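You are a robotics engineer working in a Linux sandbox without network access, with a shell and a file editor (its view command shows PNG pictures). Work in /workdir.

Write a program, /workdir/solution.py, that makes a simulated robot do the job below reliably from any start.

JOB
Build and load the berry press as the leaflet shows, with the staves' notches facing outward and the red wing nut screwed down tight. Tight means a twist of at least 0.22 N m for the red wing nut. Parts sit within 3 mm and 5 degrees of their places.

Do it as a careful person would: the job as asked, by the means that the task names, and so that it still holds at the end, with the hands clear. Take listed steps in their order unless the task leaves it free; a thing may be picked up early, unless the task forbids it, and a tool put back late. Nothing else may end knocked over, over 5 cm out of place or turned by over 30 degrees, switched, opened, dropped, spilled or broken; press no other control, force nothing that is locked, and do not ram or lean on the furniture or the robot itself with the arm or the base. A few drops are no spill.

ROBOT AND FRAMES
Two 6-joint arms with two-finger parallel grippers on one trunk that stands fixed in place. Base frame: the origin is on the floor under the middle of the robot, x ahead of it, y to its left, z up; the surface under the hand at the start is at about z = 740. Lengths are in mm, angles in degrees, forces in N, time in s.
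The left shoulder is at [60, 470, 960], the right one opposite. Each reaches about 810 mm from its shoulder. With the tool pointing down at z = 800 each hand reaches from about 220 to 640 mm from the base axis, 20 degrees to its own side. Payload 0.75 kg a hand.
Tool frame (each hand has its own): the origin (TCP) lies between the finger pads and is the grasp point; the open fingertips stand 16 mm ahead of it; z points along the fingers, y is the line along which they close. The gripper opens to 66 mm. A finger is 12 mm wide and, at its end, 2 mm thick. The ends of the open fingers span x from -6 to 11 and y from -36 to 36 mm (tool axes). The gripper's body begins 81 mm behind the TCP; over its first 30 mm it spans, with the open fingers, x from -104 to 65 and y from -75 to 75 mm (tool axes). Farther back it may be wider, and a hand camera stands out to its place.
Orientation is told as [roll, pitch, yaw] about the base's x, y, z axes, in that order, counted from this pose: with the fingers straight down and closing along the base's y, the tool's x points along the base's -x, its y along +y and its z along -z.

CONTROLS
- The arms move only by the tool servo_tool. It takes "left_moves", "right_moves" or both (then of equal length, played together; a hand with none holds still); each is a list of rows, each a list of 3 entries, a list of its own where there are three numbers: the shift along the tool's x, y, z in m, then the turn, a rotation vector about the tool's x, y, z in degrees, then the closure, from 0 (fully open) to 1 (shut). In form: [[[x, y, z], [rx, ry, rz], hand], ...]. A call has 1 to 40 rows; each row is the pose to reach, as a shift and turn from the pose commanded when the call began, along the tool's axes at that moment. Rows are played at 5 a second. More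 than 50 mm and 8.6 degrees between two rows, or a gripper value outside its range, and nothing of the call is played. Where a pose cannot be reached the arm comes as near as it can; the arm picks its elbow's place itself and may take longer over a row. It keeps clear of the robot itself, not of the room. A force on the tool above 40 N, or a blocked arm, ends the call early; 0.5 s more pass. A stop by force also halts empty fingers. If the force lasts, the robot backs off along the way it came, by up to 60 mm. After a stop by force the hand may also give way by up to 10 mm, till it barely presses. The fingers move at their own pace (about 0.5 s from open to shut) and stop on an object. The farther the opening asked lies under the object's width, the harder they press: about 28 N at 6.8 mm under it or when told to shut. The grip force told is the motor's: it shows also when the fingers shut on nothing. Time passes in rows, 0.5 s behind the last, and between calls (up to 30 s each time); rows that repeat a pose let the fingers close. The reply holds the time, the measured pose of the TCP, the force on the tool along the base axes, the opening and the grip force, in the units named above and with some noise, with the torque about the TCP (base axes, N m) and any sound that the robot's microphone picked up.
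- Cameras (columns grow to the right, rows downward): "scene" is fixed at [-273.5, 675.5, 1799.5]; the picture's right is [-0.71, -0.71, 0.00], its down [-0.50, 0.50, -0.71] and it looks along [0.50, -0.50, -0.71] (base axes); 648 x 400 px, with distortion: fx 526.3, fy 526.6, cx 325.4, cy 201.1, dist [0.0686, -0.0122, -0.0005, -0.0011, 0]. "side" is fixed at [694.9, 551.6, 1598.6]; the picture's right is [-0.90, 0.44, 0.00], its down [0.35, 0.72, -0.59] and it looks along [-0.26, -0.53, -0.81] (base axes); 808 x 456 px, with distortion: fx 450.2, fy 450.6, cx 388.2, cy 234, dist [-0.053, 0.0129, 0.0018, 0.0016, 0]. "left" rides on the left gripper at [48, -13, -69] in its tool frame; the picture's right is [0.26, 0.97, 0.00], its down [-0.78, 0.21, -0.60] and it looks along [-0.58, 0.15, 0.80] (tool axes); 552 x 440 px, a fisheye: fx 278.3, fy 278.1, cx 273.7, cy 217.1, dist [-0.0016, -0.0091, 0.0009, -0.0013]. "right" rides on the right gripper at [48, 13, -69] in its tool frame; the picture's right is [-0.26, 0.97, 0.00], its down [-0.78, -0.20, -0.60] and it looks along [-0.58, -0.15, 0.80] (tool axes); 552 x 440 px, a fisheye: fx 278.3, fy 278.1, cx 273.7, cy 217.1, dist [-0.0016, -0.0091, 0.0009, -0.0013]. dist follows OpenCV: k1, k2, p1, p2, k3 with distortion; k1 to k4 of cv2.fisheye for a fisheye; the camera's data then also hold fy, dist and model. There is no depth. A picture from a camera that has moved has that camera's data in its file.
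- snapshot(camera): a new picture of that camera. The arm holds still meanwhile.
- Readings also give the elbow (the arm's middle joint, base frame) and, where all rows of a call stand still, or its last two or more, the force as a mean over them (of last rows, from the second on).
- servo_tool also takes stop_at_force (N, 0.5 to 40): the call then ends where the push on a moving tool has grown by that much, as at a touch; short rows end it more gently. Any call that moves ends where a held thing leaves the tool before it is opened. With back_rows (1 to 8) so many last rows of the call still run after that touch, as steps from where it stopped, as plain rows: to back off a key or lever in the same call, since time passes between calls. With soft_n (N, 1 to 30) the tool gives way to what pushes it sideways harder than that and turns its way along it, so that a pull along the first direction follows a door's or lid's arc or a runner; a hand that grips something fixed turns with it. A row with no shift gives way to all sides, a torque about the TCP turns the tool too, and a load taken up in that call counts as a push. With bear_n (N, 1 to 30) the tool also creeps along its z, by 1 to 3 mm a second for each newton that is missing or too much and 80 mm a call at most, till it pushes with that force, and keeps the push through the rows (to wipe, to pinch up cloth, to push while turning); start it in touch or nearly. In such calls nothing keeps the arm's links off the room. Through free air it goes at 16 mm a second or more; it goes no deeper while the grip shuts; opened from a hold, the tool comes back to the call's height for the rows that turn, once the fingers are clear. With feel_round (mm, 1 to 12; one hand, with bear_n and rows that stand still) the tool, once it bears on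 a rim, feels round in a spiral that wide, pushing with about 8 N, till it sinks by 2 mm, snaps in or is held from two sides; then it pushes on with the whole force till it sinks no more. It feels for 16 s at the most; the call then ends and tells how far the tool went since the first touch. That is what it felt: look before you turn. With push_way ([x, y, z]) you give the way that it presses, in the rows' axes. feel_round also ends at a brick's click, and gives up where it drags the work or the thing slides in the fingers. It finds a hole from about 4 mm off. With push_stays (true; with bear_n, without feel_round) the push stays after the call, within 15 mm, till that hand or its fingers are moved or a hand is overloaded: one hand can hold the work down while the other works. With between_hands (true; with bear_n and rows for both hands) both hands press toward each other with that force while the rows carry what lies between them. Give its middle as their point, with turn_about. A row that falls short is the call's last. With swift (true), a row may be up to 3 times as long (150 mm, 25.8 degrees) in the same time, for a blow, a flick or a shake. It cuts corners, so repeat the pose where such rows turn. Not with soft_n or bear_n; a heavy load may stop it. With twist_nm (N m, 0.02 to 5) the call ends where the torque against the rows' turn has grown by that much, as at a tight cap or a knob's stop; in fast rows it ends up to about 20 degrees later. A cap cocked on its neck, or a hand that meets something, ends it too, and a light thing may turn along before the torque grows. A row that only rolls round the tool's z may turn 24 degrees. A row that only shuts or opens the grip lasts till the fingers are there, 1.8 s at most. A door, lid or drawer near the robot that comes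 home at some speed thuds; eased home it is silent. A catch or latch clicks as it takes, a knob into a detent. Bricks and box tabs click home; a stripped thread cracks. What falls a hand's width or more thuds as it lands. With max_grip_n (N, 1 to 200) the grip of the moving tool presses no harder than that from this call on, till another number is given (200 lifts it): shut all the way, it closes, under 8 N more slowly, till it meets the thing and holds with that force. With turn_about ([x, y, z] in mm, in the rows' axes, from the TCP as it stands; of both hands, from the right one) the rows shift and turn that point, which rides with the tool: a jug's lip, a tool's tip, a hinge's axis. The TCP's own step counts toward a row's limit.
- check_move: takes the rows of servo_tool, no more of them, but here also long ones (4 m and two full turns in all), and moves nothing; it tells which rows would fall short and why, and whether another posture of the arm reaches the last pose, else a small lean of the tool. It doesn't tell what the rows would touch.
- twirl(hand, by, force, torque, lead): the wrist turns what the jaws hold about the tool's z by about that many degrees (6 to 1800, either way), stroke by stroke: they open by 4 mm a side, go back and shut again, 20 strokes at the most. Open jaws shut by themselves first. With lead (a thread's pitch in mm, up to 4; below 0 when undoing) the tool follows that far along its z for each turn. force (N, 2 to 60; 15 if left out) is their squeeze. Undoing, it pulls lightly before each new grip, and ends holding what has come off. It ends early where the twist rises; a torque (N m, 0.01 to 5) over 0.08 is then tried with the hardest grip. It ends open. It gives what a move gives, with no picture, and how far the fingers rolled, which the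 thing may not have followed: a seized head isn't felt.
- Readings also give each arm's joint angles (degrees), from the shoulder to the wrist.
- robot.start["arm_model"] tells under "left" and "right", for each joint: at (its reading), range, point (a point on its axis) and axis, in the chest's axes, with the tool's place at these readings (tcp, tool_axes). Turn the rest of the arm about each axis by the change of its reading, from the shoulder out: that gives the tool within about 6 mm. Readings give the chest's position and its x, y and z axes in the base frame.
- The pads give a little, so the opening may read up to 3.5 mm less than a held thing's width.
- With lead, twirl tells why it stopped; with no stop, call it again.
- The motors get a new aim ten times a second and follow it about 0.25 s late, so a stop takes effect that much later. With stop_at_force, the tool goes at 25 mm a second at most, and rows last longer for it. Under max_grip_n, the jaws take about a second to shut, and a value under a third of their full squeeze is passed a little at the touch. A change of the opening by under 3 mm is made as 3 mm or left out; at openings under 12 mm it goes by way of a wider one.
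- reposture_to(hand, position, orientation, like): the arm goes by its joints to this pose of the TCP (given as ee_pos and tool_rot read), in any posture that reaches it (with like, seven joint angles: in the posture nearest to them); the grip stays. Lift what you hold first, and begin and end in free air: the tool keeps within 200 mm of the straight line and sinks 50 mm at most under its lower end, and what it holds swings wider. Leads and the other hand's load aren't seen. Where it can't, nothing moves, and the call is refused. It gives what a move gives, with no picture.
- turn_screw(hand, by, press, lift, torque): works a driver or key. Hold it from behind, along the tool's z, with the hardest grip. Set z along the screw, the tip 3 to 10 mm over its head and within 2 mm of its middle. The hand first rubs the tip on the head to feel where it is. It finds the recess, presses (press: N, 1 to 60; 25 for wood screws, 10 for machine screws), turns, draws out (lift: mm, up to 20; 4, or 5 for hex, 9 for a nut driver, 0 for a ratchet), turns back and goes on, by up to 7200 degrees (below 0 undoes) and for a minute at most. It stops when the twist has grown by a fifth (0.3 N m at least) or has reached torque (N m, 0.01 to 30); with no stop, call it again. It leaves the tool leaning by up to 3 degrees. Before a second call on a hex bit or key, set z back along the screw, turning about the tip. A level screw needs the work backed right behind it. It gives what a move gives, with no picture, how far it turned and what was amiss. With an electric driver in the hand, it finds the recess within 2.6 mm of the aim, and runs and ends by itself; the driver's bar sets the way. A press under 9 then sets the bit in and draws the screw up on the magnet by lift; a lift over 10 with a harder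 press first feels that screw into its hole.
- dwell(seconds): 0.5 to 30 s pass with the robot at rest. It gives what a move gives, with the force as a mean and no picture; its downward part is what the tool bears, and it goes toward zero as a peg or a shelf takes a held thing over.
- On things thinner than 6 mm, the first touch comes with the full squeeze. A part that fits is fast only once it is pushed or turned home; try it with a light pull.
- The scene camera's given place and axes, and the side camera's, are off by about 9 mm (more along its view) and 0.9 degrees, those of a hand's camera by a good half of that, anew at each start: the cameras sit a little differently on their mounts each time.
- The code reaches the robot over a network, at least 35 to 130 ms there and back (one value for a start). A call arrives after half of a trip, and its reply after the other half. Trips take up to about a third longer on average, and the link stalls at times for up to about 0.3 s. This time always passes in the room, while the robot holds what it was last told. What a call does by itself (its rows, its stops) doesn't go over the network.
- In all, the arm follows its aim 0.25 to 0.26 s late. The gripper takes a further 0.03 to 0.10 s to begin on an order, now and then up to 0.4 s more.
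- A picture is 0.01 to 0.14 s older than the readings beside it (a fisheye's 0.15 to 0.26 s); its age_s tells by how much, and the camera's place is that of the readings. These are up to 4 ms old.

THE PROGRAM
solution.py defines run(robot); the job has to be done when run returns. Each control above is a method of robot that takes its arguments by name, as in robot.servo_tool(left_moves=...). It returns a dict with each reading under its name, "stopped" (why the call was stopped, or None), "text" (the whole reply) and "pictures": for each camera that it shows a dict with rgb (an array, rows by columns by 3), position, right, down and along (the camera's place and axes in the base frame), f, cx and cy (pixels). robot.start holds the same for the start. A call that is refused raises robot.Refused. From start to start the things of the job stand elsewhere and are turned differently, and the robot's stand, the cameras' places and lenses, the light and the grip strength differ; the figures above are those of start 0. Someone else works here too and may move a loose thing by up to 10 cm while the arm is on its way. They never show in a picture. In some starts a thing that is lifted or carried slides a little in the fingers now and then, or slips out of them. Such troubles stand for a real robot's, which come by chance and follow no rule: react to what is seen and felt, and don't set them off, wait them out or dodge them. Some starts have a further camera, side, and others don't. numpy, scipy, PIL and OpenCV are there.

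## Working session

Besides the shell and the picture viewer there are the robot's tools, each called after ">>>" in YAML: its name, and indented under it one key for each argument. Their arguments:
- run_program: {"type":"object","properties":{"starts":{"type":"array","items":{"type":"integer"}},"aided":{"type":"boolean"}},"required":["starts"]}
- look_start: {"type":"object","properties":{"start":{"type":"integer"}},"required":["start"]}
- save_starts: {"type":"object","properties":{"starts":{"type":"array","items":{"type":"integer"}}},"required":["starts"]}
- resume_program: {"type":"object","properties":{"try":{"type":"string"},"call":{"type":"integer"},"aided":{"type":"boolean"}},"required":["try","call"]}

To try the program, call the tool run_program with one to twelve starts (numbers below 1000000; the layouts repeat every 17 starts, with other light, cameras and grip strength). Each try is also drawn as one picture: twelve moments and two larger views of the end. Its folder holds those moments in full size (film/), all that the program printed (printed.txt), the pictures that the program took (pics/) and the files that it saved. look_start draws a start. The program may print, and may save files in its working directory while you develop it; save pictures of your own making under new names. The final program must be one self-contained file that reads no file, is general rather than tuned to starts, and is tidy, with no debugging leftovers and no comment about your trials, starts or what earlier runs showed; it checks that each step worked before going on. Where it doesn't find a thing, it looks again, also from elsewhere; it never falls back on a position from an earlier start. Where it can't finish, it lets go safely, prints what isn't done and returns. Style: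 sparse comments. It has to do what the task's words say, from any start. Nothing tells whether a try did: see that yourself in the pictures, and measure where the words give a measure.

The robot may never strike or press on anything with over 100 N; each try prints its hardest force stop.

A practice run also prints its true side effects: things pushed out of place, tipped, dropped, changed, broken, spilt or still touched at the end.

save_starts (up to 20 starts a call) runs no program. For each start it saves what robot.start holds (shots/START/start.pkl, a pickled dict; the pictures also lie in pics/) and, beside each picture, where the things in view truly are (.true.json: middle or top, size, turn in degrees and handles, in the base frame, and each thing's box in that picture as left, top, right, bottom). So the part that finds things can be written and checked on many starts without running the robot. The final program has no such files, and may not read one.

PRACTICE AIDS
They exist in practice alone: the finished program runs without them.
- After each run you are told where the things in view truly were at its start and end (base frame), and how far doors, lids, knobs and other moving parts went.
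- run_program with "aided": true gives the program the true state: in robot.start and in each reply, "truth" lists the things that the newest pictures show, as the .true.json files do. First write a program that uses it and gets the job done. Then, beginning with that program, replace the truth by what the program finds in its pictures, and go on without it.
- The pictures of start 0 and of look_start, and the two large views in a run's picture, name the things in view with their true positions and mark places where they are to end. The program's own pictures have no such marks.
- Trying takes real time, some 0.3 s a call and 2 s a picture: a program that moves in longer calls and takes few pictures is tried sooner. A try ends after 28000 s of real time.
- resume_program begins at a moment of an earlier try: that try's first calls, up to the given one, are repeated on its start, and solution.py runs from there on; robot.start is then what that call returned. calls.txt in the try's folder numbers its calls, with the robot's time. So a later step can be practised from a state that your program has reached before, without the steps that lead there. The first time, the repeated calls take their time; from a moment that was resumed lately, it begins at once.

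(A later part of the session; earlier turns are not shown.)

```bash
cd /workdir && cat src/60_hands.py src/70_job.py
```

```text
# ---------------------------------------------------------------- handling

GENTLE = (7, 3)
NUDGE = 3.0
SLACK = {BAG: 6, HOOP: 4}  # the fingers may open no wider between these and the staves


class Snagged(Exception):
    """The held part can't go on into its seat as it is."""


class Handler(Planner):
    rack_known = False

    def roomy(self, arm, T):
        return self.relief().room(apply(T, hand_cloud(arm.side, OPEN))) >= 7.5

    def pick(self, thing, arm, grasp, T, rise):
        """Looks at a part from just behind the grasp and takes it; False if it isn't as expected."""
        kind, twist = thing.kind, inv(thing.T) @ T
        hover = T @ grasp.T @ pose(z=-BACK)
        opening = OPEN if abs(wrap(yaw_of(twist), kind.period)) > 1 else grasp.opening
        wide = OPEN if self.roomy(arm, hover) else opening
        if abs(arm.width - wide) > 4:
            arm.open(wide)
        self.travel(arm, hover)
        if not self.sight(arm, thing) or max(gap(T, thing.T @ twist)) > 12:
            thing.failures[arm.side, grasp] += 0.5
            return False
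        if thing.amiss and not thing.jammed and not thing.seat.rejects(inv(self.base) @ thing.T):
            log('fine after all', kind.name, thing.seat.error(inv(self.base) @ thing.T), true_error(self, thing))  #D
            thing.amiss = False
            return False
        goal = thing.T @ twist @ grasp.entry
        near = goal @ pose(z=-28)
        arm.closure = 1 - opening / OPEN
        arm.follow(arm.line(goal @ pose(z=-38)) + arm.line(near, goal @ pose(z=-38)))
        arm.settle(near, within=1.2)
        arm.move(goal, GENTLE)
        arm.settle(goal, within=1.8)
        arm.close(200)
        log('gripped', arm.width, grasp.width, arm.squeeze, change(goal, arm.tool))  #D
        if kind is STAVE and grasp.width < 12 < arm.width < 15:
            arm.open(17)
            arm.move(shifted(arm.tool, 5 * EZ), GENTLE)
            arm.close(200)
            log('gripped again', arm.width, change(goal, arm.tool))  #D
        if not -4.5 < arm.width - grasp.width < 3.5:
            thing.failures[arm.side, grasp] += 1
            self.release(arm, opening)
            return False
        off = offset(inv(arm.tool) @ thing.T @ twist @ grasp.T) * [1, 0, 1, 0, 1, 0]
        arm.held, arm.grasp, arm.grip, arm.girth = thing, grasp, motion(off) @ inv(grasp.T), arm.width
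        thing.seat, thing.amiss, thing.jammed = None, False, False
        arm.move(shifted(arm.tool, rise * EZ), GENTLE, rest=0)
        return True

    def sight(self, arm, thing):
        """Measures a part's pose from near by; False if it isn't there."""
        kind = thing.kind
        mates = [t for t in self.of(kind) if norm(t.T[:3, 3] - thing.T[:3, 3]) < 110 and bool(t.seat) == bool(thing.seat)]
        doubt = (1.5, 1.5, 0.5, 1, 1, 3) if thing.seat else (1.5, 1.5, 0, 1, 1, 2) if kind is STAVE else (6, 6, 0, 0, 0, 6)
        view, bodies = self.look(arm, {t: TUMBLED if t.tumbled else doubt for t in mates}, bool(thing.seat), 26)
        if kind is STAVE and not self.rack_known:
            self.rack_known = True
            self.flip_staves()
            flipped = self.look(arm, {t: doubt for t in mates}, False, 26, arm.view(view.pic))[1]
            log('rack', [round(sum(b[t].score for t in mates), 1) for b in (bodies, flipped)])  #D
            if sum(flipped[t].score - bodies[t].score for t in mates) > 0:
                return False
            self.flip_staves()
        good = merit(view, bodies[thing])
        log('sight', kind.name, 'score %.2f merit %.2f' % (bodies[thing].score, good), bodies[thing].d, change(arm.tool, view.tool))  #D
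        if bodies[thing].score < 0.35 or (good < 0.08 and not thing.seat):
            if not thing.seat or bodies[thing].score < 0.25:
                self.lose(thing)
            return False
        arm.adopt(view)
        thing.T, thing.shaken = bodies[thing].T, False
        return True

    def flip_staves(self):
        for thing in self.of(STAVE):
            thing.T = thing.T @ pose(yaw=180)

    def aim(self, arm, goal, seat, reach=6):
        """Looks at the held part and its seat; returns the tool pose that puts the one in the other."""
        doubts = {t: (0.7, 0.7, 0.5, 0.7, 0.7, 1) for t in self.things if t.seat and seat.kind not in (BAG, STAVE)}
        if not self.register(arm, doubts, reach):
            self.find_base()
            raise Snagged
        arm.bias = 0.8 * arm.bias + 0.2 * arm.offset
        if arm.askew:
            raise Snagged
        return goal @ inv(arm.grip)

    def align(self, arm, goal, seat, height):
        """Steadies the held part that high over its goal, by eye; returns the tool pose at the goal."""
        for _ in range(3):
            T = goal @ inv(arm.grip)
            arm.settle(lean_to_reach(arm.side, shifted(T, height * EZ), arm.grip[:3, 3]), arm.grip[:3, 3], 0.7)
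            T = self.aim(arm, goal, seat)
            d = arm.miss(shifted(T, height * EZ), arm.grip[:3, 3])
            log('gate', d)  #D
            if norm(d[:2]) < 1.1 and norm(d[3:]) < 2.2:
                break
        return T

    def present(self, arm, goal, seat, stray):
        """Brings the held part to rest just over the mouth of its seat; returns the tool pose under it at the goal's level."""
        frame, depth, gate = self.base @ seat.at, seat.depth, 8 if seat.narrow else 4
        start, goal = (frame @ shift @ inv(frame) @ goal for shift in (seat.aside, seat.mouth @ pose(*stray)))
        self.travel(arm, lean_to_reach(arm.side, shifted(start @ inv(arm.grip), (depth + 16) * EZ), arm.grip[:3, 3]))
        T = self.aim(arm, goal, seat, 16)
        over, low = (lean_to_reach(arm.side, shifted(T, (depth + h) * EZ), arm.grip[:3, 3]) for h in (14, gate))
        arm.follow(arm.line(over) + arm.line(low, over), GENTLE)
        return self.align(arm, goal, seat, depth + gate)

    @staticmethod
    def sink(arm, T, height, most=np.inf):
        """Lowers the held part straight down to that height over its goal; returns the height it has reached."""
        arm.move(shifted(arm.tool, max(arm.miss(T, arm.grip[:3, 3])[2] + height, -most) * EZ), CREEP, rest=1)
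        log('sunk to', height, arm.miss(T, arm.grip[:3, 3]), arm.force)  #D
        return -arm.miss(T, arm.grip[:3, 3])[2]

    def creep(self, arm, T, height):
        """Lowers the held part in small steps, and keeps it on its line."""
        for _ in range(int((-arm.miss(T, arm.grip[:3, 3])[2] - height) / 3) + 2):
            reached = self.sink(arm, T, height, 3)
            if reached < height + 1:
                break
            arm.steer(shifted(T, reached * EZ), arm.grip[:3, 3], 0.7)

    def lower(self, arm, goal, seat, stray):
        """Takes the held part down to its goal."""
        if seat.play and max(gap(arm.tool @ arm.grip, goal)) < 12:
            return self.bed(arm, goal, seat, NUDGE)
        T = self.present(arm, goal, seat, stray)
        grip = arm.grip
        if seat.narrow:
            self.creep(arm, T, seat.depth - 1)
        for height in seat.stages:
            reached = self.sink(arm, T, height)
            if reached > height + 7:
                raise Snagged
            if seat.kind is BOARD:
                self.look(arm)
                if gap(grip, arm.grip)[1] > 5:
                    raise Snagged
                arm.steer(shifted(T, reached * EZ), arm.grip[:3, 3], 0.9)
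        if seat.play and not seat.fall:
            self.bed(arm, goal, seat, min(seat.stages) - 1)
        elif not any(self.sink(arm, T, seat.fall - 2) < seat.fall + limit for limit in (1.5, seat.proud + 0.5)):
            raise Snagged
        arm.held.jammed = seat.kind is HOOP  # the inner finger tips staves inward; easing the hoop by a lug frees them

    def bed(self, arm, goal, seat, height):
        """The last millimetres into a seat that doesn't guide the part."""
        T = self.align(arm, goal, seat, height)
        height = self.sink(arm, T, 0.5)
        if height > 4.5:
            raise Snagged
        arm.settle(shifted(T, height * EZ), arm.grip[:3, 3], 0.8)

    def stand(self, arm, goal):
        """Takes the held part down to a place on the table."""
        T, point = goal @ inv(arm.grip), arm.grip[:3, 3]
        self.travel(arm, lean_to_reach(arm.side, shifted(T, 18 * EZ), point))
        arm.settle(lean_to_reach(arm.side, shifted(T, 8 * EZ), point), point, 3)
        if not any(self.sink(arm, T, -2) < limit for limit in (1.5, 14)):
            raise Snagged

    def put(self, arm, goal, seat, stray=(0, 0)):
        """Sets the held part down; where it hangs, backs off and returns False."""
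        thing = arm.held
        try:
            if seat:
                self.lower(arm, goal, seat, stray)
            else:
                self.stand(arm, goal)
        except Snagged:
            log('SNAGGED', gap(inv(arm.grasp.T), arm.grip))  #D
            arm.sag, low = SAG, apply(arm.tool @ arm.grip, thing.kind.shape.skin(4))[:, 2].min()
            arm.move(shifted(arm.tool, max(0, goal[2, 3] + clearance(seat) + 5 - low) * EZ), GENTLE)
            return False
        thing.T, thing.seat = goal, seat
        self.release(arm, min(arm.width + SLACK.get(thing.kind, OPEN), arm.grasp.opening + 2))
        if seat:
            self.inspect(arm, thing)
        elif thing.tumbled and thing.kind in TIPPING:
            self.lose(thing)
        return True

    def set_aside(self, arm):
        """Puts the held part on a free spot of the table."""
        kind, relief, grasp = arm.held.kind, self.relief(arm.held), copy(arm.grasp)
        for grasp.T, most in product((inv(arm.grip), arm.grasp.T), (4, 12)):
            for T in self.spots(kind, relief, partial(handiness, SHOULDER[arm.side], arm.tool[:3, 3])):
                cost, goal = station(arm.side, kind, T, grasp, relief, clearance(None))
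                if cost < most + (lean_of(grasp.T @ DOWN) / 30) ** 2:
                    arm.grip = inv(grasp.T)
                    return self.put(arm, goal, None)
        return False

    def release(self, arm, opening):
        arm.ease()
        arm.open(opening)
        hover = arm.tool @ pose(z=-BACK)
        arm.move(hover, (10, 3), rest=0)
        if self.roomy(arm, hover):
            arm.open()

    def inspect(self, arm, thing):
        """Measures how a part and its mate sit in their seats, and marks those that have to be set again."""
        pic = arm.picture()
        view, bodies = self.look(arm, {thing: (2, 2, 3, 3, 3, 3)}, True, 12, arm.view(pic))
        error = thing.seat.error(inv(self.base) @ bodies[thing].T)
        log('PLACED', thing.kind.name, 'score %.2f' % bodies[thing].score, error)  #D
        mates = [thing]
        if thing.seat.play and error[2] < 4:
            mates = [t for t in self.of(thing.kind) if t.seat]
            for t in mates:
                t.T = pose(*t.T[:2, 3], TABLE + t.seat.at[2, 3], yaw_of(t.T))
            view, bodies = self.look(arm, {t: (2, 2, 0, 0, 0, 3) for t in mates}, True, 12, arm.view(pic))
        arm.adopt(view)
        for t in mates:
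            if t is thing or bodies[t].score > 0.55:
                t.T = bodies[t].T
                t.amiss = t.jammed or t.seat.rejects(inv(self.base) @ t.T) or bodies[t].score < 0.3
            log('seated' if t is thing else 'mate', t.kind.name, 'score %.2f' % bodies[t].score, t.seat.error(inv(self.base) @ t.T), 'AMISS' * bool(t.amiss), true_error(self, t))  #D
        if thing.kind is STAVE and not thing.amiss:
            thing.T = self.base @ thing.seat.at

    def recover(self, arm):
        """After a move that was cut short: lifts the hand clear, and finds the part again if it has fallen."""
        thing = arm.held
        dropped = thing and arm.width < arm.girth / 2
        log('RECOVER', thing and thing.kind.name, 'held' * bool(arm.held), 'dropped' * bool(dropped), arm.tool[:3, 3], arm.width)  #D
        arm.sync()
        if dropped:
            T, arm.held, thing.shaken = arm.tool @ arm.grip, None, True
            free = [seat for seat in SEATS[thing.kind] if all(t.seat is not seat for t in self.things)]
            thing.seat = next((seat for seat in free if norm((T - self.base @ seat.at)[:2, 3]) < 15), None)
            thing.T = pose(*T[:2, 3], TABLE + thing.seat.at[2, 3] if thing.seat else thing.kind.level, yaw_of(T))
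        elif not arm.held:
            arm.open(max(arm.width, 14))
        arm.move(lean_to_reach(arm.side, shifted(arm.tool, 30 * EZ), np.zeros(3)), GENTLE)
        if dropped:
            arm.move(lean_to_reach(arm.side, shifted(arm.tool, 40 * EZ), np.zeros(3)))
            arm.open()
            if thing.seat:
                self.inspect(arm, thing)
                thing.amiss = True
            else:
                self.lose(thing)


# ---------------------------------------------------------------- the job

TURNING = Grasp((0, 0, 15), 0, 0, 33.2, 16, pad=(0, 0, 8))
PITCH, SEATED, TWIST = 2.3, 181.2, 0.35
ROLL, RISE = 168.0, 26.0


class Builder(Handler):
    tight = False

    def draw_base(self):
        for _ in range(8):
            side, shift, hindrances = self.better_place()
            log('base at', offset(self.base), 'awkward', self.awkwardness(self.base[:3, 3]), 'shift', side, shift)  #D
            if shift is None:
                return
            if hindrances:
                self.carry(self.clearing(hindrances[0], shift), hindrances[0].kind)
                continue
            arm, T = self.arms[side], self.rim_grasp(side, shift)
            self.travel(arm, T @ pose(z=-60))
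            if not self.check_base(arm):
                self.find_base()
                continue
            arm.open(15)
            arm.move(T @ pose(z=-24))
            arm.settle(T @ pose(z=-20), within=1)
            arm.move(T, CREEP)
            arm.close(200)
            log('rim', change(T, arm.tool))  #D
            self.drag(arm, shift)
            arm.open(13)
            arm.sag = SAG
            arm.move(arm.tool @ pose(z=-70))
            arm.open()
            if not self.place_base(arm):
                self.find_base()

    def drag(self, arm, shift):
        """Draws the base by its rim, keeping the fingers from climbing out."""
        start, moved = arm.tool, np.zeros(3)
        aim = shifted(start, -10 * EZ)
        for _ in range(20):
            if norm(shift - moved) < 5 or arm.width < 2:
                break
            last, aim = aim, shifted(aim, (shift - moved) * min(1, 20 / norm(shift - moved)))
            arm.sag = SAG
            try:
                arm.follow(arm.line(aim, last), (3, 2), rest=0)
                aim = shifted(aim, np.clip(0.5 * (arm.force[2] - 1), -5, 5) * EZ)
            except Slipped:
                aim = shifted(start, change(start, arm.tool)[:3] * [1, 1, 0] - 8 * EZ)
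            moved = change(start, arm.tool)[:3] * [1, 1, 0]
            log('drag', change(start, arm.tool), change(arm.tool, aim)[:3], arm.width, arm.force)  #D
        arm.sag = SAG
        arm.follow([joints(arm.side, shifted(start, moved))], CREEP)
        self.base = shifted(self.base, moved)

    def carry(self, move, kind):
        if not move:
            raise Unfinished('no way was found to move the ' + kind.name)
        thing, arm, grasp, T, goal, seat = move
        log('move', arm.side, (GRASPS[kind] + RIGHTING.get(kind, [])).index(grasp), 'lean %.0f' % lean_of(T @ grasp.T @ DOWN), T[:3, 3], goal[:3, 3], bool(seat))  #D
        base, rise = self.base, clearance(thing.seat)
        if seat and seat.play and thing.seat is seat:
            goal, rise = min((goal @ pose(yaw=a) for a in range(0, 360, kind.period)), key=lambda G: gap(G, T)[1]), NUDGE
        for attempt in range(8):
            try:
                if not arm.held and (attempt or not self.pick(thing, arm, grasp, T, rise)):
                    return
                if attempt > 4 or (seat and (arm.askew or self.base is not base)):
                    done = self.set_aside(arm)
                else:
                    done = self.put(arm, goal, seat, polar(135 * attempt, 1.2 * (attempt > 0))[:2])
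                if done:
                    return
            except Slipped:
                self.recover(arm)
            thing.failures[arm.side, grasp] += 0.5
        raise Unfinished('the ' + kind.name + ' could not be put down')

    def fill(self, seats):
        """Fills seats of one kind, the farthest first, and sets again what sits badly."""
        kind, resets = seats[0].kind, Counter()
        seats = sorted(seats, key=lambda s: -norm((self.base @ s.at)[:3, 3] - SHOULDER['left']))
        for _ in range(14 + 3 * len(seats)):
            done = [t.seat for t in self.of(kind) if t.seat and (not t.amiss or resets[t.seat] > 2)]
            seat = next((s for s in seats if s not in done), None)
            if seat is None:
                return
            there = [t for t in self.of(kind) if t.seat is seat]
            resets[seat] += len(there)
            things = there or [t for t in self.of(kind) if t.seat not in seats[:seats.index(seat)]]
            if not things:
                self.find(self.missing.pop())
                continue
            fallen = next((t for t in things if t.tumbled), None)
            move = self.plan([fallen] if fallen else things, seat) if not fallen or lean_of(fallen.T) < 30 else None
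            self.carry(move or (fallen and self.righting(fallen)), kind)
        raise Unfinished('the ' + kind.name + ' would not go into its place')

    def hub(self, arm, nut):
        """The tool's pose on the nut that leaves the wrist the longest stroke."""
        poses = [pose(*self.base[:2, 3], nut.T[2, 3], yaw_of(nut.T) + a) @ TURNING.T for a in (0, 180)]
        return min(poses, key=lambda T: (joints(arm.side, T)[5] - arm.offset[5] + ROLL) % 360)

    def sight_nut(self, arm, nut):
        """Measures how high the nut stands on the spindle and how it is turned."""
        pic, fits = arm.picture(), []
        for spin in (0, 60, -60):
            body = Body(NUT.parts, pose(*self.base[:2, 3], nut.T[2, 3], yaw_of(nut.T) + spin), (0.5, 0.5, 4, 1, 1, 20))
            swing(arm.view(pic), body, [[0], [0], span(6, 2), [0], [0], span(32, 4)])
            nut.T, expected = body.T, nut.T
            view, bodies = self.look(arm, {nut: (0.5, 0.5, 3, 1, 1, 6)}, True, 12, arm.view(pic))
            fits.append((bodies[nut].score, view, bodies[nut].T))
            nut.T = expected
            log('nut %.2f' % bodies[nut].score, offset(inv(self.base) @ bodies[nut].T), body.d[[2, 5]], bodies[nut].d[[2, 5]])  #D
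            if bodies[nut].score > 0.45:
                break
        _, view, nut.T = max(fits, key=lambda f: f[0])
        arm.adopt(view)

    def stroke(self, arm, nut):
        """Turns the nut on as far as the wrist goes; True if the twist has risen to the mark."""
        arm.roll(joints(arm.side, self.hub(arm, nut))[5] - (arm.q + arm.offset)[5], 23)
        self.sight_nut(arm, nut)
        goal = self.hub(arm, nut)
        spin = joints(arm.side, goal)[5] - (arm.q + arm.offset)[5]
        if abs(spin) > 5:
            arm.roll(spin, 23)
        arm.settle(goal @ pose(z=-RISE), within=1)
        arm.move(goal, GENTLE)
        arm.settle(goal, within=1)
        arm.close(200)
        start, tight = arm.q[5], False
        try:
            if abs(arm.width - TURNING.width) < 4:
                arm.roll(ROLL - start, 3 if nut.T[2, 3] < TABLE + SEATED + 4 else 12, twist_nm=TWIST)
        except Slipped as why:
            tight = 'torque' in str(why)
        log('stroke', arm.q[5] - start, arm.width, change(goal, arm.tool)[:3], arm.force, arm.reply[arm.side + '_wrist_torque'], tight)  #D
        nut.T = shifted(nut.T @ pose(yaw=start - arm.q[5]), PITCH * (start - arm.q[5]) / 360 * EZ)
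        if not arm.synced:
            arm.sync()
        arm.ease()
        arm.open(TURNING.opening)
        arm.move(shifted(arm.tool, RISE * EZ), (10, 3), rest=0)
        return tight

    def screw(self):
        nut, = self.of(NUT)
        arm = min(self.arms.values(), key=lambda arm: norm((self.base[:3, 3] - SHOULDER[arm.side])[:2]))
        arm.open(TURNING.opening)
        self.travel(arm, lean_to_reach(arm.side, self.hub(arm, nut) @ pose(z=-RISE), np.zeros(3)))
        stops = 0
        for _ in range(30):
            try:
                stops = (stops + 1) * (self.stroke(arm, nut) and nut.T[2, 3] < TABLE + SEATED + 4)
                if stops == 2:
                    self.sight_nut(arm, nut)  #D
                    self.tight = True
                    return
            except Slipped:
                self.recover(arm)
        raise Unfinished('the wing nut would not come tight')

    def persist(self, step, *arguments):
        """Takes a step up again after a move of it was cut short."""
        for attempt in range(4):
            try:
                if attempt and self.busy:
                    self.recover(self.busy)
                    if self.busy.held and not self.set_aside(self.busy):
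                        continue
                return step(*arguments)
            except Slipped as reason:
                why = reason
        raise Unfinished('the arm was stopped: %s' % why)

    def build(self):
        for step in (self.survey, self.draw_base):
            if step.__name__ in self.__dict__.setdefault('passed', []): continue  #D
            self.persist(step)
            self.passed.append(step.__name__); mark(self, step.__name__)  #D
        for kind, seats in SEATS.items():
            self.persist(self.fill, seats)
            if kind is BOARD:
                self.of(HOOP)[0].amiss = True
                self.persist(self.fill, SEATS[HOOP])
            mark(self, seats[0].kind.name)  #D
        self.persist(self.screw)

    def undone(self):
        good = [t.seat for t in self.things if not t.amiss]
        steps = ['seating the ' + kind.name for kind, seats in SEATS.items() if any(seat not in good for seat in seats)]
        return steps + ['tightening the wing nut'] * (not self.tight)

    def leave(self):
        """Lets go of what is held and takes the hands away."""
        arm = self.busy
        for _ in range(3 if arm else 0):
            try:
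                if arm.held:
                    arm.move(shifted(arm.tool, self.relief(arm.held).drop(apply(arm.tool @ arm.grip, arm.held.kind.shape.skin(4))) * -EZ), CREEP)
                    self.release(arm, arm.width + 8)
                return self.park(arm)
            except (Slipped, arm.robot.Refused):
                arm.sync()
                arm.open(arm.width + 8)


def run(robot):
    builder = Builder(robot)
    builder = revive(builder)  #D
    try:
        builder.build()
    except Exception as reason:
        log(_tb.format_exc())  #D
        print('Stopped:', reason)
    builder.leave()
    print('Not done: ' + ', '.join(builder.undone()) if builder.undone() else 'The press is built and screwed down.')
```

```bash
cd /workdir && cat src/32_colours.py src/37_find.py src/39_seek.py src/40_arm.py
```

```text
def above(x, level, soft):
    return np.clip((x - level) / (2 * soft) + 0.5, 0, 1)


def between(x, low, high, soft):
    return above(x, low, soft) - above(x, high, soft)


# Tones are logarithms, counted from the table's colour.
COLOURS = {
    'green': lambda light, red, blue: above(-red, 0.22, 0.08),
    'dark': lambda light, red, blue: above(-light, 0.5, 0.25),
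    'steel': lambda light, red, blue: 0.5 + 0 * light,
    'oak': lambda light, red, blue: above(red, 0.16, 0.05) * above(-blue, 0.1, 0.06),
    'glossy oak': lambda light, red, blue: between(red, 0.13, 0.6, 0.07),
    'tan': lambda light, red, blue: above(red, 0.05, 0.08) * (1 - above(red + blue, 0.42, 0.08)),
    'walnut': lambda light, red, blue: between(red, 0.19, 0.55, 0.05) * between(blue, -0.3, 0.08, 0.05),
    'pale walnut': lambda *tones: np.maximum(COLOURS['walnut'](*tones), 0.6 * COLOURS['tan'](*tones)),
    'red': lambda light, red, blue: above(red - blue, 0.4, 0.1) * above(red, 0.55, 0.1),
    'berry': lambda light, red, blue: between(red, 0.08, 0.74, 0.05) * above(blue - np.minimum(0.4 * red, 0.1), 0.03, 0.05),
    'glossy berry': lambda light, red, blue: above(red, 0.05, 0.1) * above(red + blue, 0.15, 0.15),
    'pale berry': lambda *tones: np.maximum(COLOURS['glossy berry'](*tones), 0.7 * above(tones[1], -0.16, 0.06)),
    'beech': lambda light, red, blue: above(red - blue + np.maximum(0.17 * light, 0.35 * light), 0.085, 0.07) * above(-red, -0.21, 0.04),
    'grey': lambda light, red, blue: above(blue - red, 0.11, 0.05) * between(red, -0.2, 0.08, 0.04),
    'table': lambda light, red, blue: between(red, -0.08, 0.1, 0.02) * between(blue, -0.18, 0.11, 0.02) * above(light, -0.9, 0.1),
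    'paper': lambda light, red, blue: above(blue - red, 0.16, 0.04) * above(light, -0.5, 0.1),
}
ON_TABLE = {'oak': 'glossy oak', 'berry': 'glossy berry', 'walnut': 'pale walnut'}
ON_PRESS = {'oak': 'tan', 'berry': 'pale berry', 'walnut': 'pale walnut'}


def hunt(view, parts, starts, reach):
    """For each start pose, the nearby level shift at which the outline best fences in the parts' colour."""
    colour = parts[0][0].colour
    blur = max(1.0, reach / 12)
    mask = cv2.GaussianBlur(view.mask(colour), (0, 0), blur)
    clear = view.clear()
    grid = np.stack(np.meshgrid(*[np.linspace(-reach, reach, 13)] * 2), -1).reshape(-1, 1, 2)
    found = []
    for T in starts:
        things = [(shape, T @ at, 1) for shape, at in parts]
        traces = [Trace(view, shape, at, things, False) for shape, at, _ in things]
        uv, normal = (np.vstack([getattr(t, name)[t.rim] for t in traces]) for name in ('uv', 'normal'))
        if len(uv) < 8:
            continue
        every = len(uv) // 120 + 1
        uv, normal = uv[::every] + grid, normal[::every] * 1.8 * blur
        match = ((sample(mask, uv - normal) - sample(mask, uv + normal)) * sample(clear, uv)).mean(1)
        middle = apply(T, parts[0][0].ball()[0])
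        moved = view.on_level(view.project(middle) + grid[match.argmax()], middle[2])[0]
        found.append((match.max(), shifted(T, moved - middle)))
    return sorted(found, key=lambda f: -f[0])


def swing(view, body, steps):
    """Starts a body at that one of a grid of motions at which its outline best fences in its colour."""
    shape, frame = body.parts[0][0], view.tool @ body.pivot if body.held else body.pivot
    trace = Trace(view, shape, body.placed(view), solids(view, [body]))
    if trace.rim.sum() < 8:
        return
    every = np.flatnonzero(trace.rim)[::trace.rim.sum() // 150 + 1]
    P, normal, weight = apply(inv(frame), trace.P[every]), trace.normal[every], trace.weight[every]
    mask, D = cv2.GaussianBlur(view.mask(shape.colour), (0, 0), 1.5), np.array(list(product(*steps)), float)
    turns = Rotation.from_rotvec(D[:, 3:], degrees=True).as_matrix()
    uv = view.project(apply(frame, P @ turns.transpose(0, 2, 1) + D[:, None, :3]))
    match = (sample(mask, uv - 2.5 * normal) - sample(mask, uv + 2.5 * normal)) @ weight / weight.sum()
    body.d = D[np.argmax(match - 0.01 * np.linalg.norm(D / body.sigma, axis=1))]


def span(reach, step):
    return np.arange(-reach, reach + step / 2, step)


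def blobs(view, colour, level, least):
    """Where the patches of a colour lie at that level, and their areas in square millimetres."""
    mask = cv2.morphologyEx((view.mask(colour) * view.clear() > 0.5).astype(np.uint8), cv2.MORPH_OPEN, np.ones((3, 3)))
    _, _, stats, middles = cv2.connectedComponentsWithStats(mask)
    found = []
    for pixels, uv in zip(stats[1:, cv2.CC_STAT_AREA], middles[1:]):
        p = view.on_level(uv, level)[0]
        scale = norm(p - view.camera[:3, 3]) / view.lens.f[0]
        if pixels * scale ** 2 > least and pixels > 40 and 120 < p[0] < 800 and abs(p[1]) < 750:
            found.append((p, pixels * scale ** 2, scale))
    return found


def merit(view, body):
    """How well a fitted body matches: its edges, the colour they fence in, and how much of it is in view."""
    things, eye = solids(view, [body]), view.camera[:3, 3]
    steps, shown = [[0]], []
    for shape, T, _ in things[:len(body.parts)]:
        trace, mask = Trace(view, shape, T, things), view.mask(shape.colour)
        steps.append((sample(mask, trace.uv - 3 * trace.normal) - sample(mask, trace.uv + 3 * trace.normal))[trace.rim])
        uv = view.project(apply(T, shape.skin(6)))
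        shown.append((sample(view.clear(), uv) * view.lens.inside(uv)).mean())
    return body.score * np.concatenate(steps).mean() * np.mean(shown)


def appraise(view, kind, T, reach):
    """A body of that kind fitted near a pose on its level, with its merit."""
    tool, body = view.tool, Body(kind.parts, T, (8, 8, 0, 0, 0, 10))
    fit(view, [body], (0, 0, 3, 0.3, 0.3, 0), reach)
    body.view, body.kind, body.merit = view, kind, merit(view, body) + max(0, body.score - 0.55)
    view.tool = tool
    return body


def spot(view, kind):
    """Bodies of a kind that the view shows on their level."""
    for p, area, scale in blobs(view, kind.shape.colour, kind.level + kind.middle[2], 0.35 * kind.radius ** 2):
        if area > 12 * kind.radius ** 2 or scale > 2.0:
            continue
        starts = [pose(p[0], p[1], kind.level, yaw) for yaw in range(0, kind.period, 15)]
        tried = []
        for match, T in hunt(view, kind.parts, starts, min(0.8 * kind.radius, 50) / scale):
            if match < 0.12 or len(tried) == 3:
                break
            if all(abs(wrap(yaw_of(T) - yaw_of(S), kind.period)) > 35 for S in tried):
                tried.append(T)
                T = hunt(view, kind.parts, [T @ pose(yaw=a) for a in (-6, 0, 6)], 12)[0][1]
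                yield appraise(view, kind, T, int(3 + 6 / scale))


def spot_group(views, group, shifts):
    """The best match of a group of parts; as a row also matches when shifted by a part, the views vote on that."""
    found = sorted((body for view in views for body in spot(view, group)), key=lambda b: -b.merit)
    if not found:
        return None
    witnesses = list(dict.fromkeys(b.view for b in found if norm(b.T[:3, 3] - found[0].T[:3, 3]) < 100))[:4]
    votes = [[appraise(view, group, found[0].T @ pose(x), 10) for view in witnesses] for x in shifts]
    return max(max(votes, key=lambda bodies: sum(b.merit for b in bodies)), key=lambda b: b.merit)


def table_front(views):
    """How near a thing may stand: a little behind the last edge across the table that is neither a seam nor a shadow."""
    across = np.arange(150, 400, 1.5)
    P, rows = np.stack(np.meshgrid(across, np.arange(-560, 560, 8.0), TABLE), -1)[:, :, 0], []
    for view in views:
        uv = view.project(P)
        sees = (sample(view.clear(), uv) > 0.99) & (np.linalg.norm(P - view.camera[:3, 3], axis=2) < 480)
        tones = cv2.blur(sample(view.tones, uv), (1, 5)) * [0.5, 3, 3]
        sharp = maximum_filter1d(np.linalg.norm(tones[:, 8:-5] - tones[:, 5:-8], axis=2), 7, axis=1)
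        lasting = np.linalg.norm(tones[:, 13:] - tones[:, :-13], axis=2)
        rows.append(np.ma.array(np.minimum(sharp, lasting), mask=~(sees[:, 13:] & sees[:, :-13])))
    step = np.ma.median(np.ma.vstack(rows), 0).filled(0)
    return across[5:-8][step >= 0.75 * step.max()][-1] + 20


def walls(views):
    """Points of the table where the leaflet or a wall stands."""
    P = np.stack(np.meshgrid(np.arange(564, 900, 6.0), np.arange(-800, 800, 6.0), TABLE), -1)[:, :, 0]
    wood, paper = np.zeros((2, *P.shape[:2]))
    for view in views:
        uv = view.project(P)
        sees = sample(view.clear(), uv) * view.lens.inside(uv) * (np.linalg.norm(P - view.camera[:3, 3], axis=2) < 750)
        wood += sees * sample(view.mask('table'), uv)
        paper += sees * sample(view.mask('paper'), uv)
    _, labels, stats, _ = cv2.connectedComponentsWithStats((paper > np.maximum(wood, 0.7)).astype(np.uint8))
    large = ((labels > 0) & (stats[labels, cv2.CC_STAT_AREA] > 300)).astype(np.uint8)
    return P[cv2.morphologyEx(large, cv2.MORPH_CLOSE, np.ones((9, 9))) > 0]


# ---------------------------------------------------------------- fallen parts

class Witness:
    """A view, with the odds of each pixel for a lost part's colour and its distance to the things that are known."""

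    def __init__(self, view, colour, known):
        self.view, self.eye = view, view.camera[:3, 3]
        mask, clear = (cv2.pyrDown(image) for image in (view.mask(colour), view.clear()))
        pixels = 2 * np.dstack(np.meshgrid(*map(np.arange, mask.shape[::-1])))
        labels = np.clip(view.on_level(pixels, TABLE)[:, 0] // 12, 0, 79).astype(int).reshape(mask.shape)  # strips along the grain
        self.depth = np.full(mask.shape, 2000, np.float32)
        for i, P in enumerate(known, 80):
            uv, layer = view.project(P), np.full_like(self.depth, 2000)
            shown = view.lens.inside(uv, 1)
            np.minimum.at(layer, tuple(np.round(uv[shown, ::-1] / 2).astype(int).T), np.linalg.norm(P[shown] - self.eye, axis=1))
            layer = cv2.erode(layer, np.ones((3, 3)))
            labels[layer < self.depth] = i
            self.depth = np.minimum(self.depth, layer)
        usual = np.bincount(labels.ravel(), (mask * clear).ravel()) / (np.bincount(labels.ravel(), clear.ravel()) + 1)
        usual = cv2.dilate(np.minimum(usual, 0.85)[labels], np.ones((3, 3)))
        self.odds = np.pad(((2 * mask - usual - 0.85) * (0.85 - usual) * clear)[1:-1, 1:-1], 1).astype(np.float32)

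    def tells(self, X):
        uv = self.view.project(X) / 2
        return sample(self.odds, uv) * (np.linalg.norm(X - self.eye, axis=-1) < sample(self.depth, uv) + 6)


def leads(witnesses, places, radius):
    """Places round which the views show unexplained colour, the likeliest first; `places` is a grid in x, y and z."""
    odds = np.array([witness.tells(places) for witness in witnesses])
    votes = np.maximum(np.maximum(odds, 0.5 * odds).sum(0).max(2), 0)
    votes = cv2.GaussianBlur(votes, (0, 0), radius / 18)
    while votes.max() > 0.04:
        p = places[np.unravel_index(votes.argmax(), votes.shape)][0]
        votes[np.linalg.norm(places[:, :, 0, :2] - p[:2], axis=2) < 60] = 0
        yield p


class Search:
    """A random search for the poses at which a part best fills the patches of its colour. Poses are of its middle."""

    def __init__(self, kind, witnesses, relief):
        self.witnesses, self.relief, self.random = witnesses, relief, np.random.default_rng(0)
        skin = kind.shape.skin(1.5) - kind.middle
        self.P = skin[::len(skin) // 200]
        near = skin[cKDTree(skin).query(self.P, 12)[1]]
        self.normals = np.linalg.svd(near - near.mean(1, keepdims=True))[2][:, 2]

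    def score(self, poses):
        turns = poses[:, :3, :3].transpose(0, 2, 1).astype(np.float32)
        X, normals = np.float32(self.P @ turns + poses[:, None, :3, 3]), np.float32(self.normals @ turns)
        gain = size = 0
        for witness in self.witnesses:
            ray = np.float32(witness.eye) - X
            area = np.abs((normals * ray).sum(2)) / np.linalg.norm(ray, axis=2) ** 3
            gain, size = gain + (area * witness.tells(X)).sum(1), size + area.sum(1)
        ground = np.maximum(self.relief.levels[2][self.relief.cells(X.reshape(-1, 3))], TABLE).reshape(len(X), -1)
        astray = np.maximum(TABLE - 2 - X[..., 2].min(1), 0) + np.maximum((X[..., 2] - ground).min(1) - 4, 0)
        return gain - 0.015 * size * astray, gain / size

    def climb(self, poses, counts, steps):
        for count, step in zip(counts, steps):
            poses = poses[np.argsort(-self.score(poses)[0])[:count]] if count < len(poses) else poses
            D = self.random.normal(size=(len(poses), 10, 6)) * step * (np.arange(10) > 0)[:, None]
            tried = np.repeat(poses, 10, 0)
            tried[:, :3, :3] = Rotation.from_rotvec(2.5 * D[..., 3:].reshape(-1, 3), degrees=True).as_matrix() @ tried[:, :3, :3]
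            tried[:, :3, 3] += D[..., :3].reshape(-1, 3)
            poses = tried[10 * np.arange(len(poses)) + self.score(tried)[0].reshape(-1, 10).argmax(1)]
        return poses[np.argsort(-self.score(poses)[0])]

    def best(self, places):
        """The best pose that has its middle near one of the places."""
        weight = np.maximum(sum(witness.tells(places) for witness in self.witnesses), 0) ** 2 + 1e-9
        poses = np.tile(np.eye(4), (2000, 1, 1))
        poses[:, :3, :3] = Rotation.from_quat(self.random.normal(size=(2000, 4))).as_matrix()
        poses[:, :3, 3] = self.random.choice(places, 2000, p=weight / weight.sum(dtype=float))
        return self.climb(poses, np.geomspace(160, 6, 12).astype(int), np.geomspace(7, 2, 12))[0]

    def variants(self, T):
        """The best poses among those that differ from one by quarter turns."""
        poses = np.array([T @ turn(way) for way in Rotation.create_group('O').as_rotvec(degrees=True)])
        kept = []
        for T in self.climb(poses, [24] * 8 + [16] * 10, np.geomspace(5, 0.8, 18)):
            kept += [T] * all(gap(T, other)[1] > 30 for other in kept)
        return kept[:9]


# ---------------------------------------------------------------- arms

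OPEN = 66.0
SAG = np.array([0, 1.05, 0.55, 0, 0, 0])
FRICTION = np.array([0.12, 0.75, 0.4, 0.15, 0.15, 0.15])
MOUNTS = {'left': motion(np.array([47.7, -12.55, -69.1, -31.169, -23.951, 72.437])),
          'right': motion(np.array([47.4, 12.55, -69.85, -25.687, -33.353, 100.797]))}
FAST, CARRY, SLOW, CREEP = (46, 8.2), (28, 7), (12, 4), (4, 2)


class Slipped(Exception):
    """A move was cut short, or a part left the fingers."""


class Arm:
    """One arm. Poses are true ones: the joints' offsets, sag and friction are allowed for here."""

    def __init__(self, robot, side):
        self.robot, self.side = robot, side
        self.mount, self.white = MOUNTS[side], np.zeros(3)
        self.offset = self.bias = self.way = np.zeros(6)
        self.sag, self.closure, self.command, self.synced = SAG, 0.0, None, False
        self.held = self.grasp = self.grip = self.girth = None
        self.note(robot.start)
        self.command = self.q

    def note(self, reply):
        T = np.eye(4)
        T[:3, :3] = Rotation.from_euler('xyz', reply[self.side + '_tool_rot'], degrees=True).as_matrix()
        T[:3, 3] = reply[self.side + '_ee_pos']
        self.reply, self.q = reply, joints(self.side, T @ DOWN)
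        self.width, self.squeeze = reply[self.side + '_gripper_width'], reply[self.side + '_grasp_force']
        self.force = np.array(reply[self.side + '_force'])

    @property
    def tool(self):
        return forward(self.side, self.q + self.offset)

    @property
    def askew(self):
        return gap(inv(self.grasp.T), self.grip)[1] > 12

    def sync(self):
        """Makes the commanded pose a known one."""
        T = forward(self.side, self.q - SAG) @ DOWN
        try:
            self.note(self.robot.reposture_to(hand=self.side, position=T[:3, 3].tolist(),
                                              orientation=Rotation.from_matrix(T[:3, :3]).as_euler('xyz', degrees=True).tolist()))
        except self.robot.Refused:
            return
        self.command, self.synced = joints(self.side, T @ DOWN), True

    def play(self, rows, command, **options):
        self.note(self.robot.servo_tool(**{self.side + '_moves': rows}, **options))
        self.command = command
        if self.reply['stopped']:
            log('STOPPED', self.reply['stopped'])  #D
            why, self.command, self.synced = self.reply['stopped'], self.q - SAG / 2, False
            self.sag, self.way = SAG, np.zeros(6)
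            raise Slipped(why)
        if 'out of reach' in self.reply['text']:
            log('SHORT', [l[:170] for l in self.reply['text'].split('\n') if 'out of reach' in l])  #D
            short = gap(forward(self.side, command + SAG), forward(self.side, self.q))[0]
            self.command, self.sag, self.way = self.q - SAG / 2, SAG, np.zeros(6)
            self.sync()
            if short > 14:
                raise Slipped('out of reach')

    def send(self, commands, **options):
        """Plays joint commands as rows, in as few calls as may be."""
        while commands:
            poses = [forward(self.side, q) for q in [self.command] + commands[:40]]
            n = (np.cumsum([gap(a, b)[1] for a, b in zip(poses, poses[1:])]) < 176).sum()
            steps = [offset(inv(poses[0]) @ T) for T in poses[1:n + 1]]
            self.play([[(d[:3] / 1000).tolist(), d[3:].tolist(), self.closure] for d in steps], commands[n - 1], **options)
            commands = commands[n:]

    def roll(self, angle, pace, **options):
        calls = int(abs(angle) / min(39 * pace, 190)) + 1
        rows = [[[0, 0, 0], [0, 0, float(a)], self.closure] for a in np.linspace(0, angle / calls, int(abs(angle) / calls / pace) + 2)[1:]]
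        for _ in range(calls):
            self.play(rows, self.command + [0, 0, 0, 0, 0, angle / calls], **options)

    def rows(self, path, pace):
        """Commands, a row apart, along a path of true joint angles; friction is led by its width."""
        q, line = self.q, [self.command]
        for goal in np.asarray(path) - self.offset:
            self.way = np.where(np.abs(goal - q) > 0.04, np.sign(goal - q), self.way)
            q = np.where(np.abs(goal - q) > 0.04, goal, q)
            end = q - self.sag + FRICTION * self.way
            line.extend(np.linspace(line[-1], end, int(np.abs(end - line[-1]).max() / 3) + 2)[1:])
        poses = [forward(self.side, q) for q in line]
        length = np.cumsum([0] + [max(np.divide(gap(a, b), pace)) + 1e-6 for a, b in zip(poses, poses[1:])])
        marks = np.linspace(0, length[-1], int(length[-1]) + 2)[1:]
        return list(np.transpose([np.interp(marks, length, column) for column in np.transpose(line)]))

    def follow(self, path, pace=SLOW, rest=2, **options):
        rows = self.rows(path, pace)
        self.send(rows + rows[-1:] * rest, **options)
        sag = np.clip(self.q - self.command + FRICTION * self.way, SAG - 0.6, SAG + 0.6)
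        self.sag = self.sag + (sag - self.sag) * [0.5, 1, 1, 0.3, 0.3, 0.3]

    def line(self, goal, start=None):
        """Joint angles along a straight move of the tool."""
        start = self.tool if start is None else start
        d = change(start, goal)
        steps = np.linspace(0, 1, int(norm(d[:3]) / 12) + 2)[1:]
        return [joints(self.side, shifted(pose(*start[:3, 3]) @ turn(d[3:] * s) @ pose(*-start[:3, 3]) @ start, d[:3] * s))
                for s in steps]

    def move(self, goal, pace=SLOW, **options):
        self.follow(self.line(goal), pace, **options)

    def miss(self, goal, point):
        return np.r_[apply(goal, point) - apply(self.tool, point), change(self.tool, goal)[3:]]

    def settle(self, goal, point=np.zeros(3), within=0.5):
        """Brings a point that rides with the tool to its place."""
        for _ in range(3):
            d = self.miss(goal, point)
            if norm(d[:2]) < 3.5 and abs(d[2]) < 2 and norm(d[3:5]) < 1.2:
                break
            self.move(goal)
        self.steer(goal, point, within)

    def steer(self, goal, point, within):
        """Takes out what the point is off sideways, by the wrist, which has the least friction."""
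        for _ in range(4):
            d = self.miss(goal, point)
            if norm(d[:2]) < within and abs(d[5]) < 0.8:
                break
            J = jacobian(self.side, self.q + self.offset)
            J[:3] += np.cross(np.radians(J[3:].T), self.tool[:3, :3] @ point).T
            weight = np.array([3, 3, 0.2, 0.3, 0.3, 1])
            dq = np.linalg.lstsq(J[:, 3:] * weight[:, None], d * weight, rcond=None)[0]
            self.way = self.way * [0, 0, 0, 1, 1, 1]
            self.follow([self.q + self.offset + np.r_[0, 0, 0, np.clip(dq, -2, 2)]], rest=1)
        log('settled', self.miss(goal, point))  #D

    def ease(self):
        """Takes the strain off the joints, where the hand is."""
        self.sag, self.way = SAG, np.zeros(6)
        self.send(self.rows([self.q + self.offset], SLOW))

    def open(self, width=OPEN):
        self.held, self.closure = None, 1 - min(width, OPEN) / OPEN
        for _ in range(3):
            try:
                return self.send([self.command] * 3, max_grip_n=200)
            except Slipped:
                self.sync()

    def close(self, force):
        self.closure = 1.0
        self.send([self.command] * 3, max_grip_n=force)

    def picture(self):
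        return self.robot.snapshot(camera=self.side)['pictures'][self.side]

    def view(self, pic=None, q=None, width=None):
        q = self.q if q is None else q
        view = View(pic or self.picture(), forward(self.side, q + self.offset), self.mount, self.white,
                    fingers(width or self.width, held=True, seen=0))
        view.side, view.q = self.side, q
        return view

    def adopt(self, view):
        """Takes the tool pose that a fit has found."""
        self.offset = joints(self.side, view.tool) - view.q

    def tune_camera(self, shots):
        """The table's colour, and the camera's place as the open fingers show it."""
        grid = np.mgrid[60:500:6, 20:200:6].reshape(2, -1).T
        samples = []
        for pic, q in shots:
            view = self.view(pic, q)
            P = view.on_level(grid, TABLE)
            u, v = grid[view.lens.inside(grid) & (P[:, 0] > 300) & (P[:, 0] < 620) & (np.abs(P[:, 1]) < 560)].T
            samples.append(np.log(pic['rgb'][v, u] + 10.0))
        self.white = np.median(np.vstack(samples), 0)
        mean = dict(shots[0][0], rgb=np.mean([pic['rgb'] for pic, _ in shots], 0))
        fits = []
        for depth in (0, -6, 6):
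            view, pair = View(mean, np.eye(4), MOUNTS[self.side] @ pose(z=depth), self.white), fingers(self.width)
            fit(view, pair, (4, 4, 4, 0.35, 0.35, 0.35), reach=36)
            fits.append((min(finger.score for finger in pair), view.camera))
        self.mount = max(fits, key=lambda f: f[0])[1]
        log(self.side, 'mount', change(MOUNTS[self.side], self.mount), [round(f[0], 2) for f in fits])  #D
```

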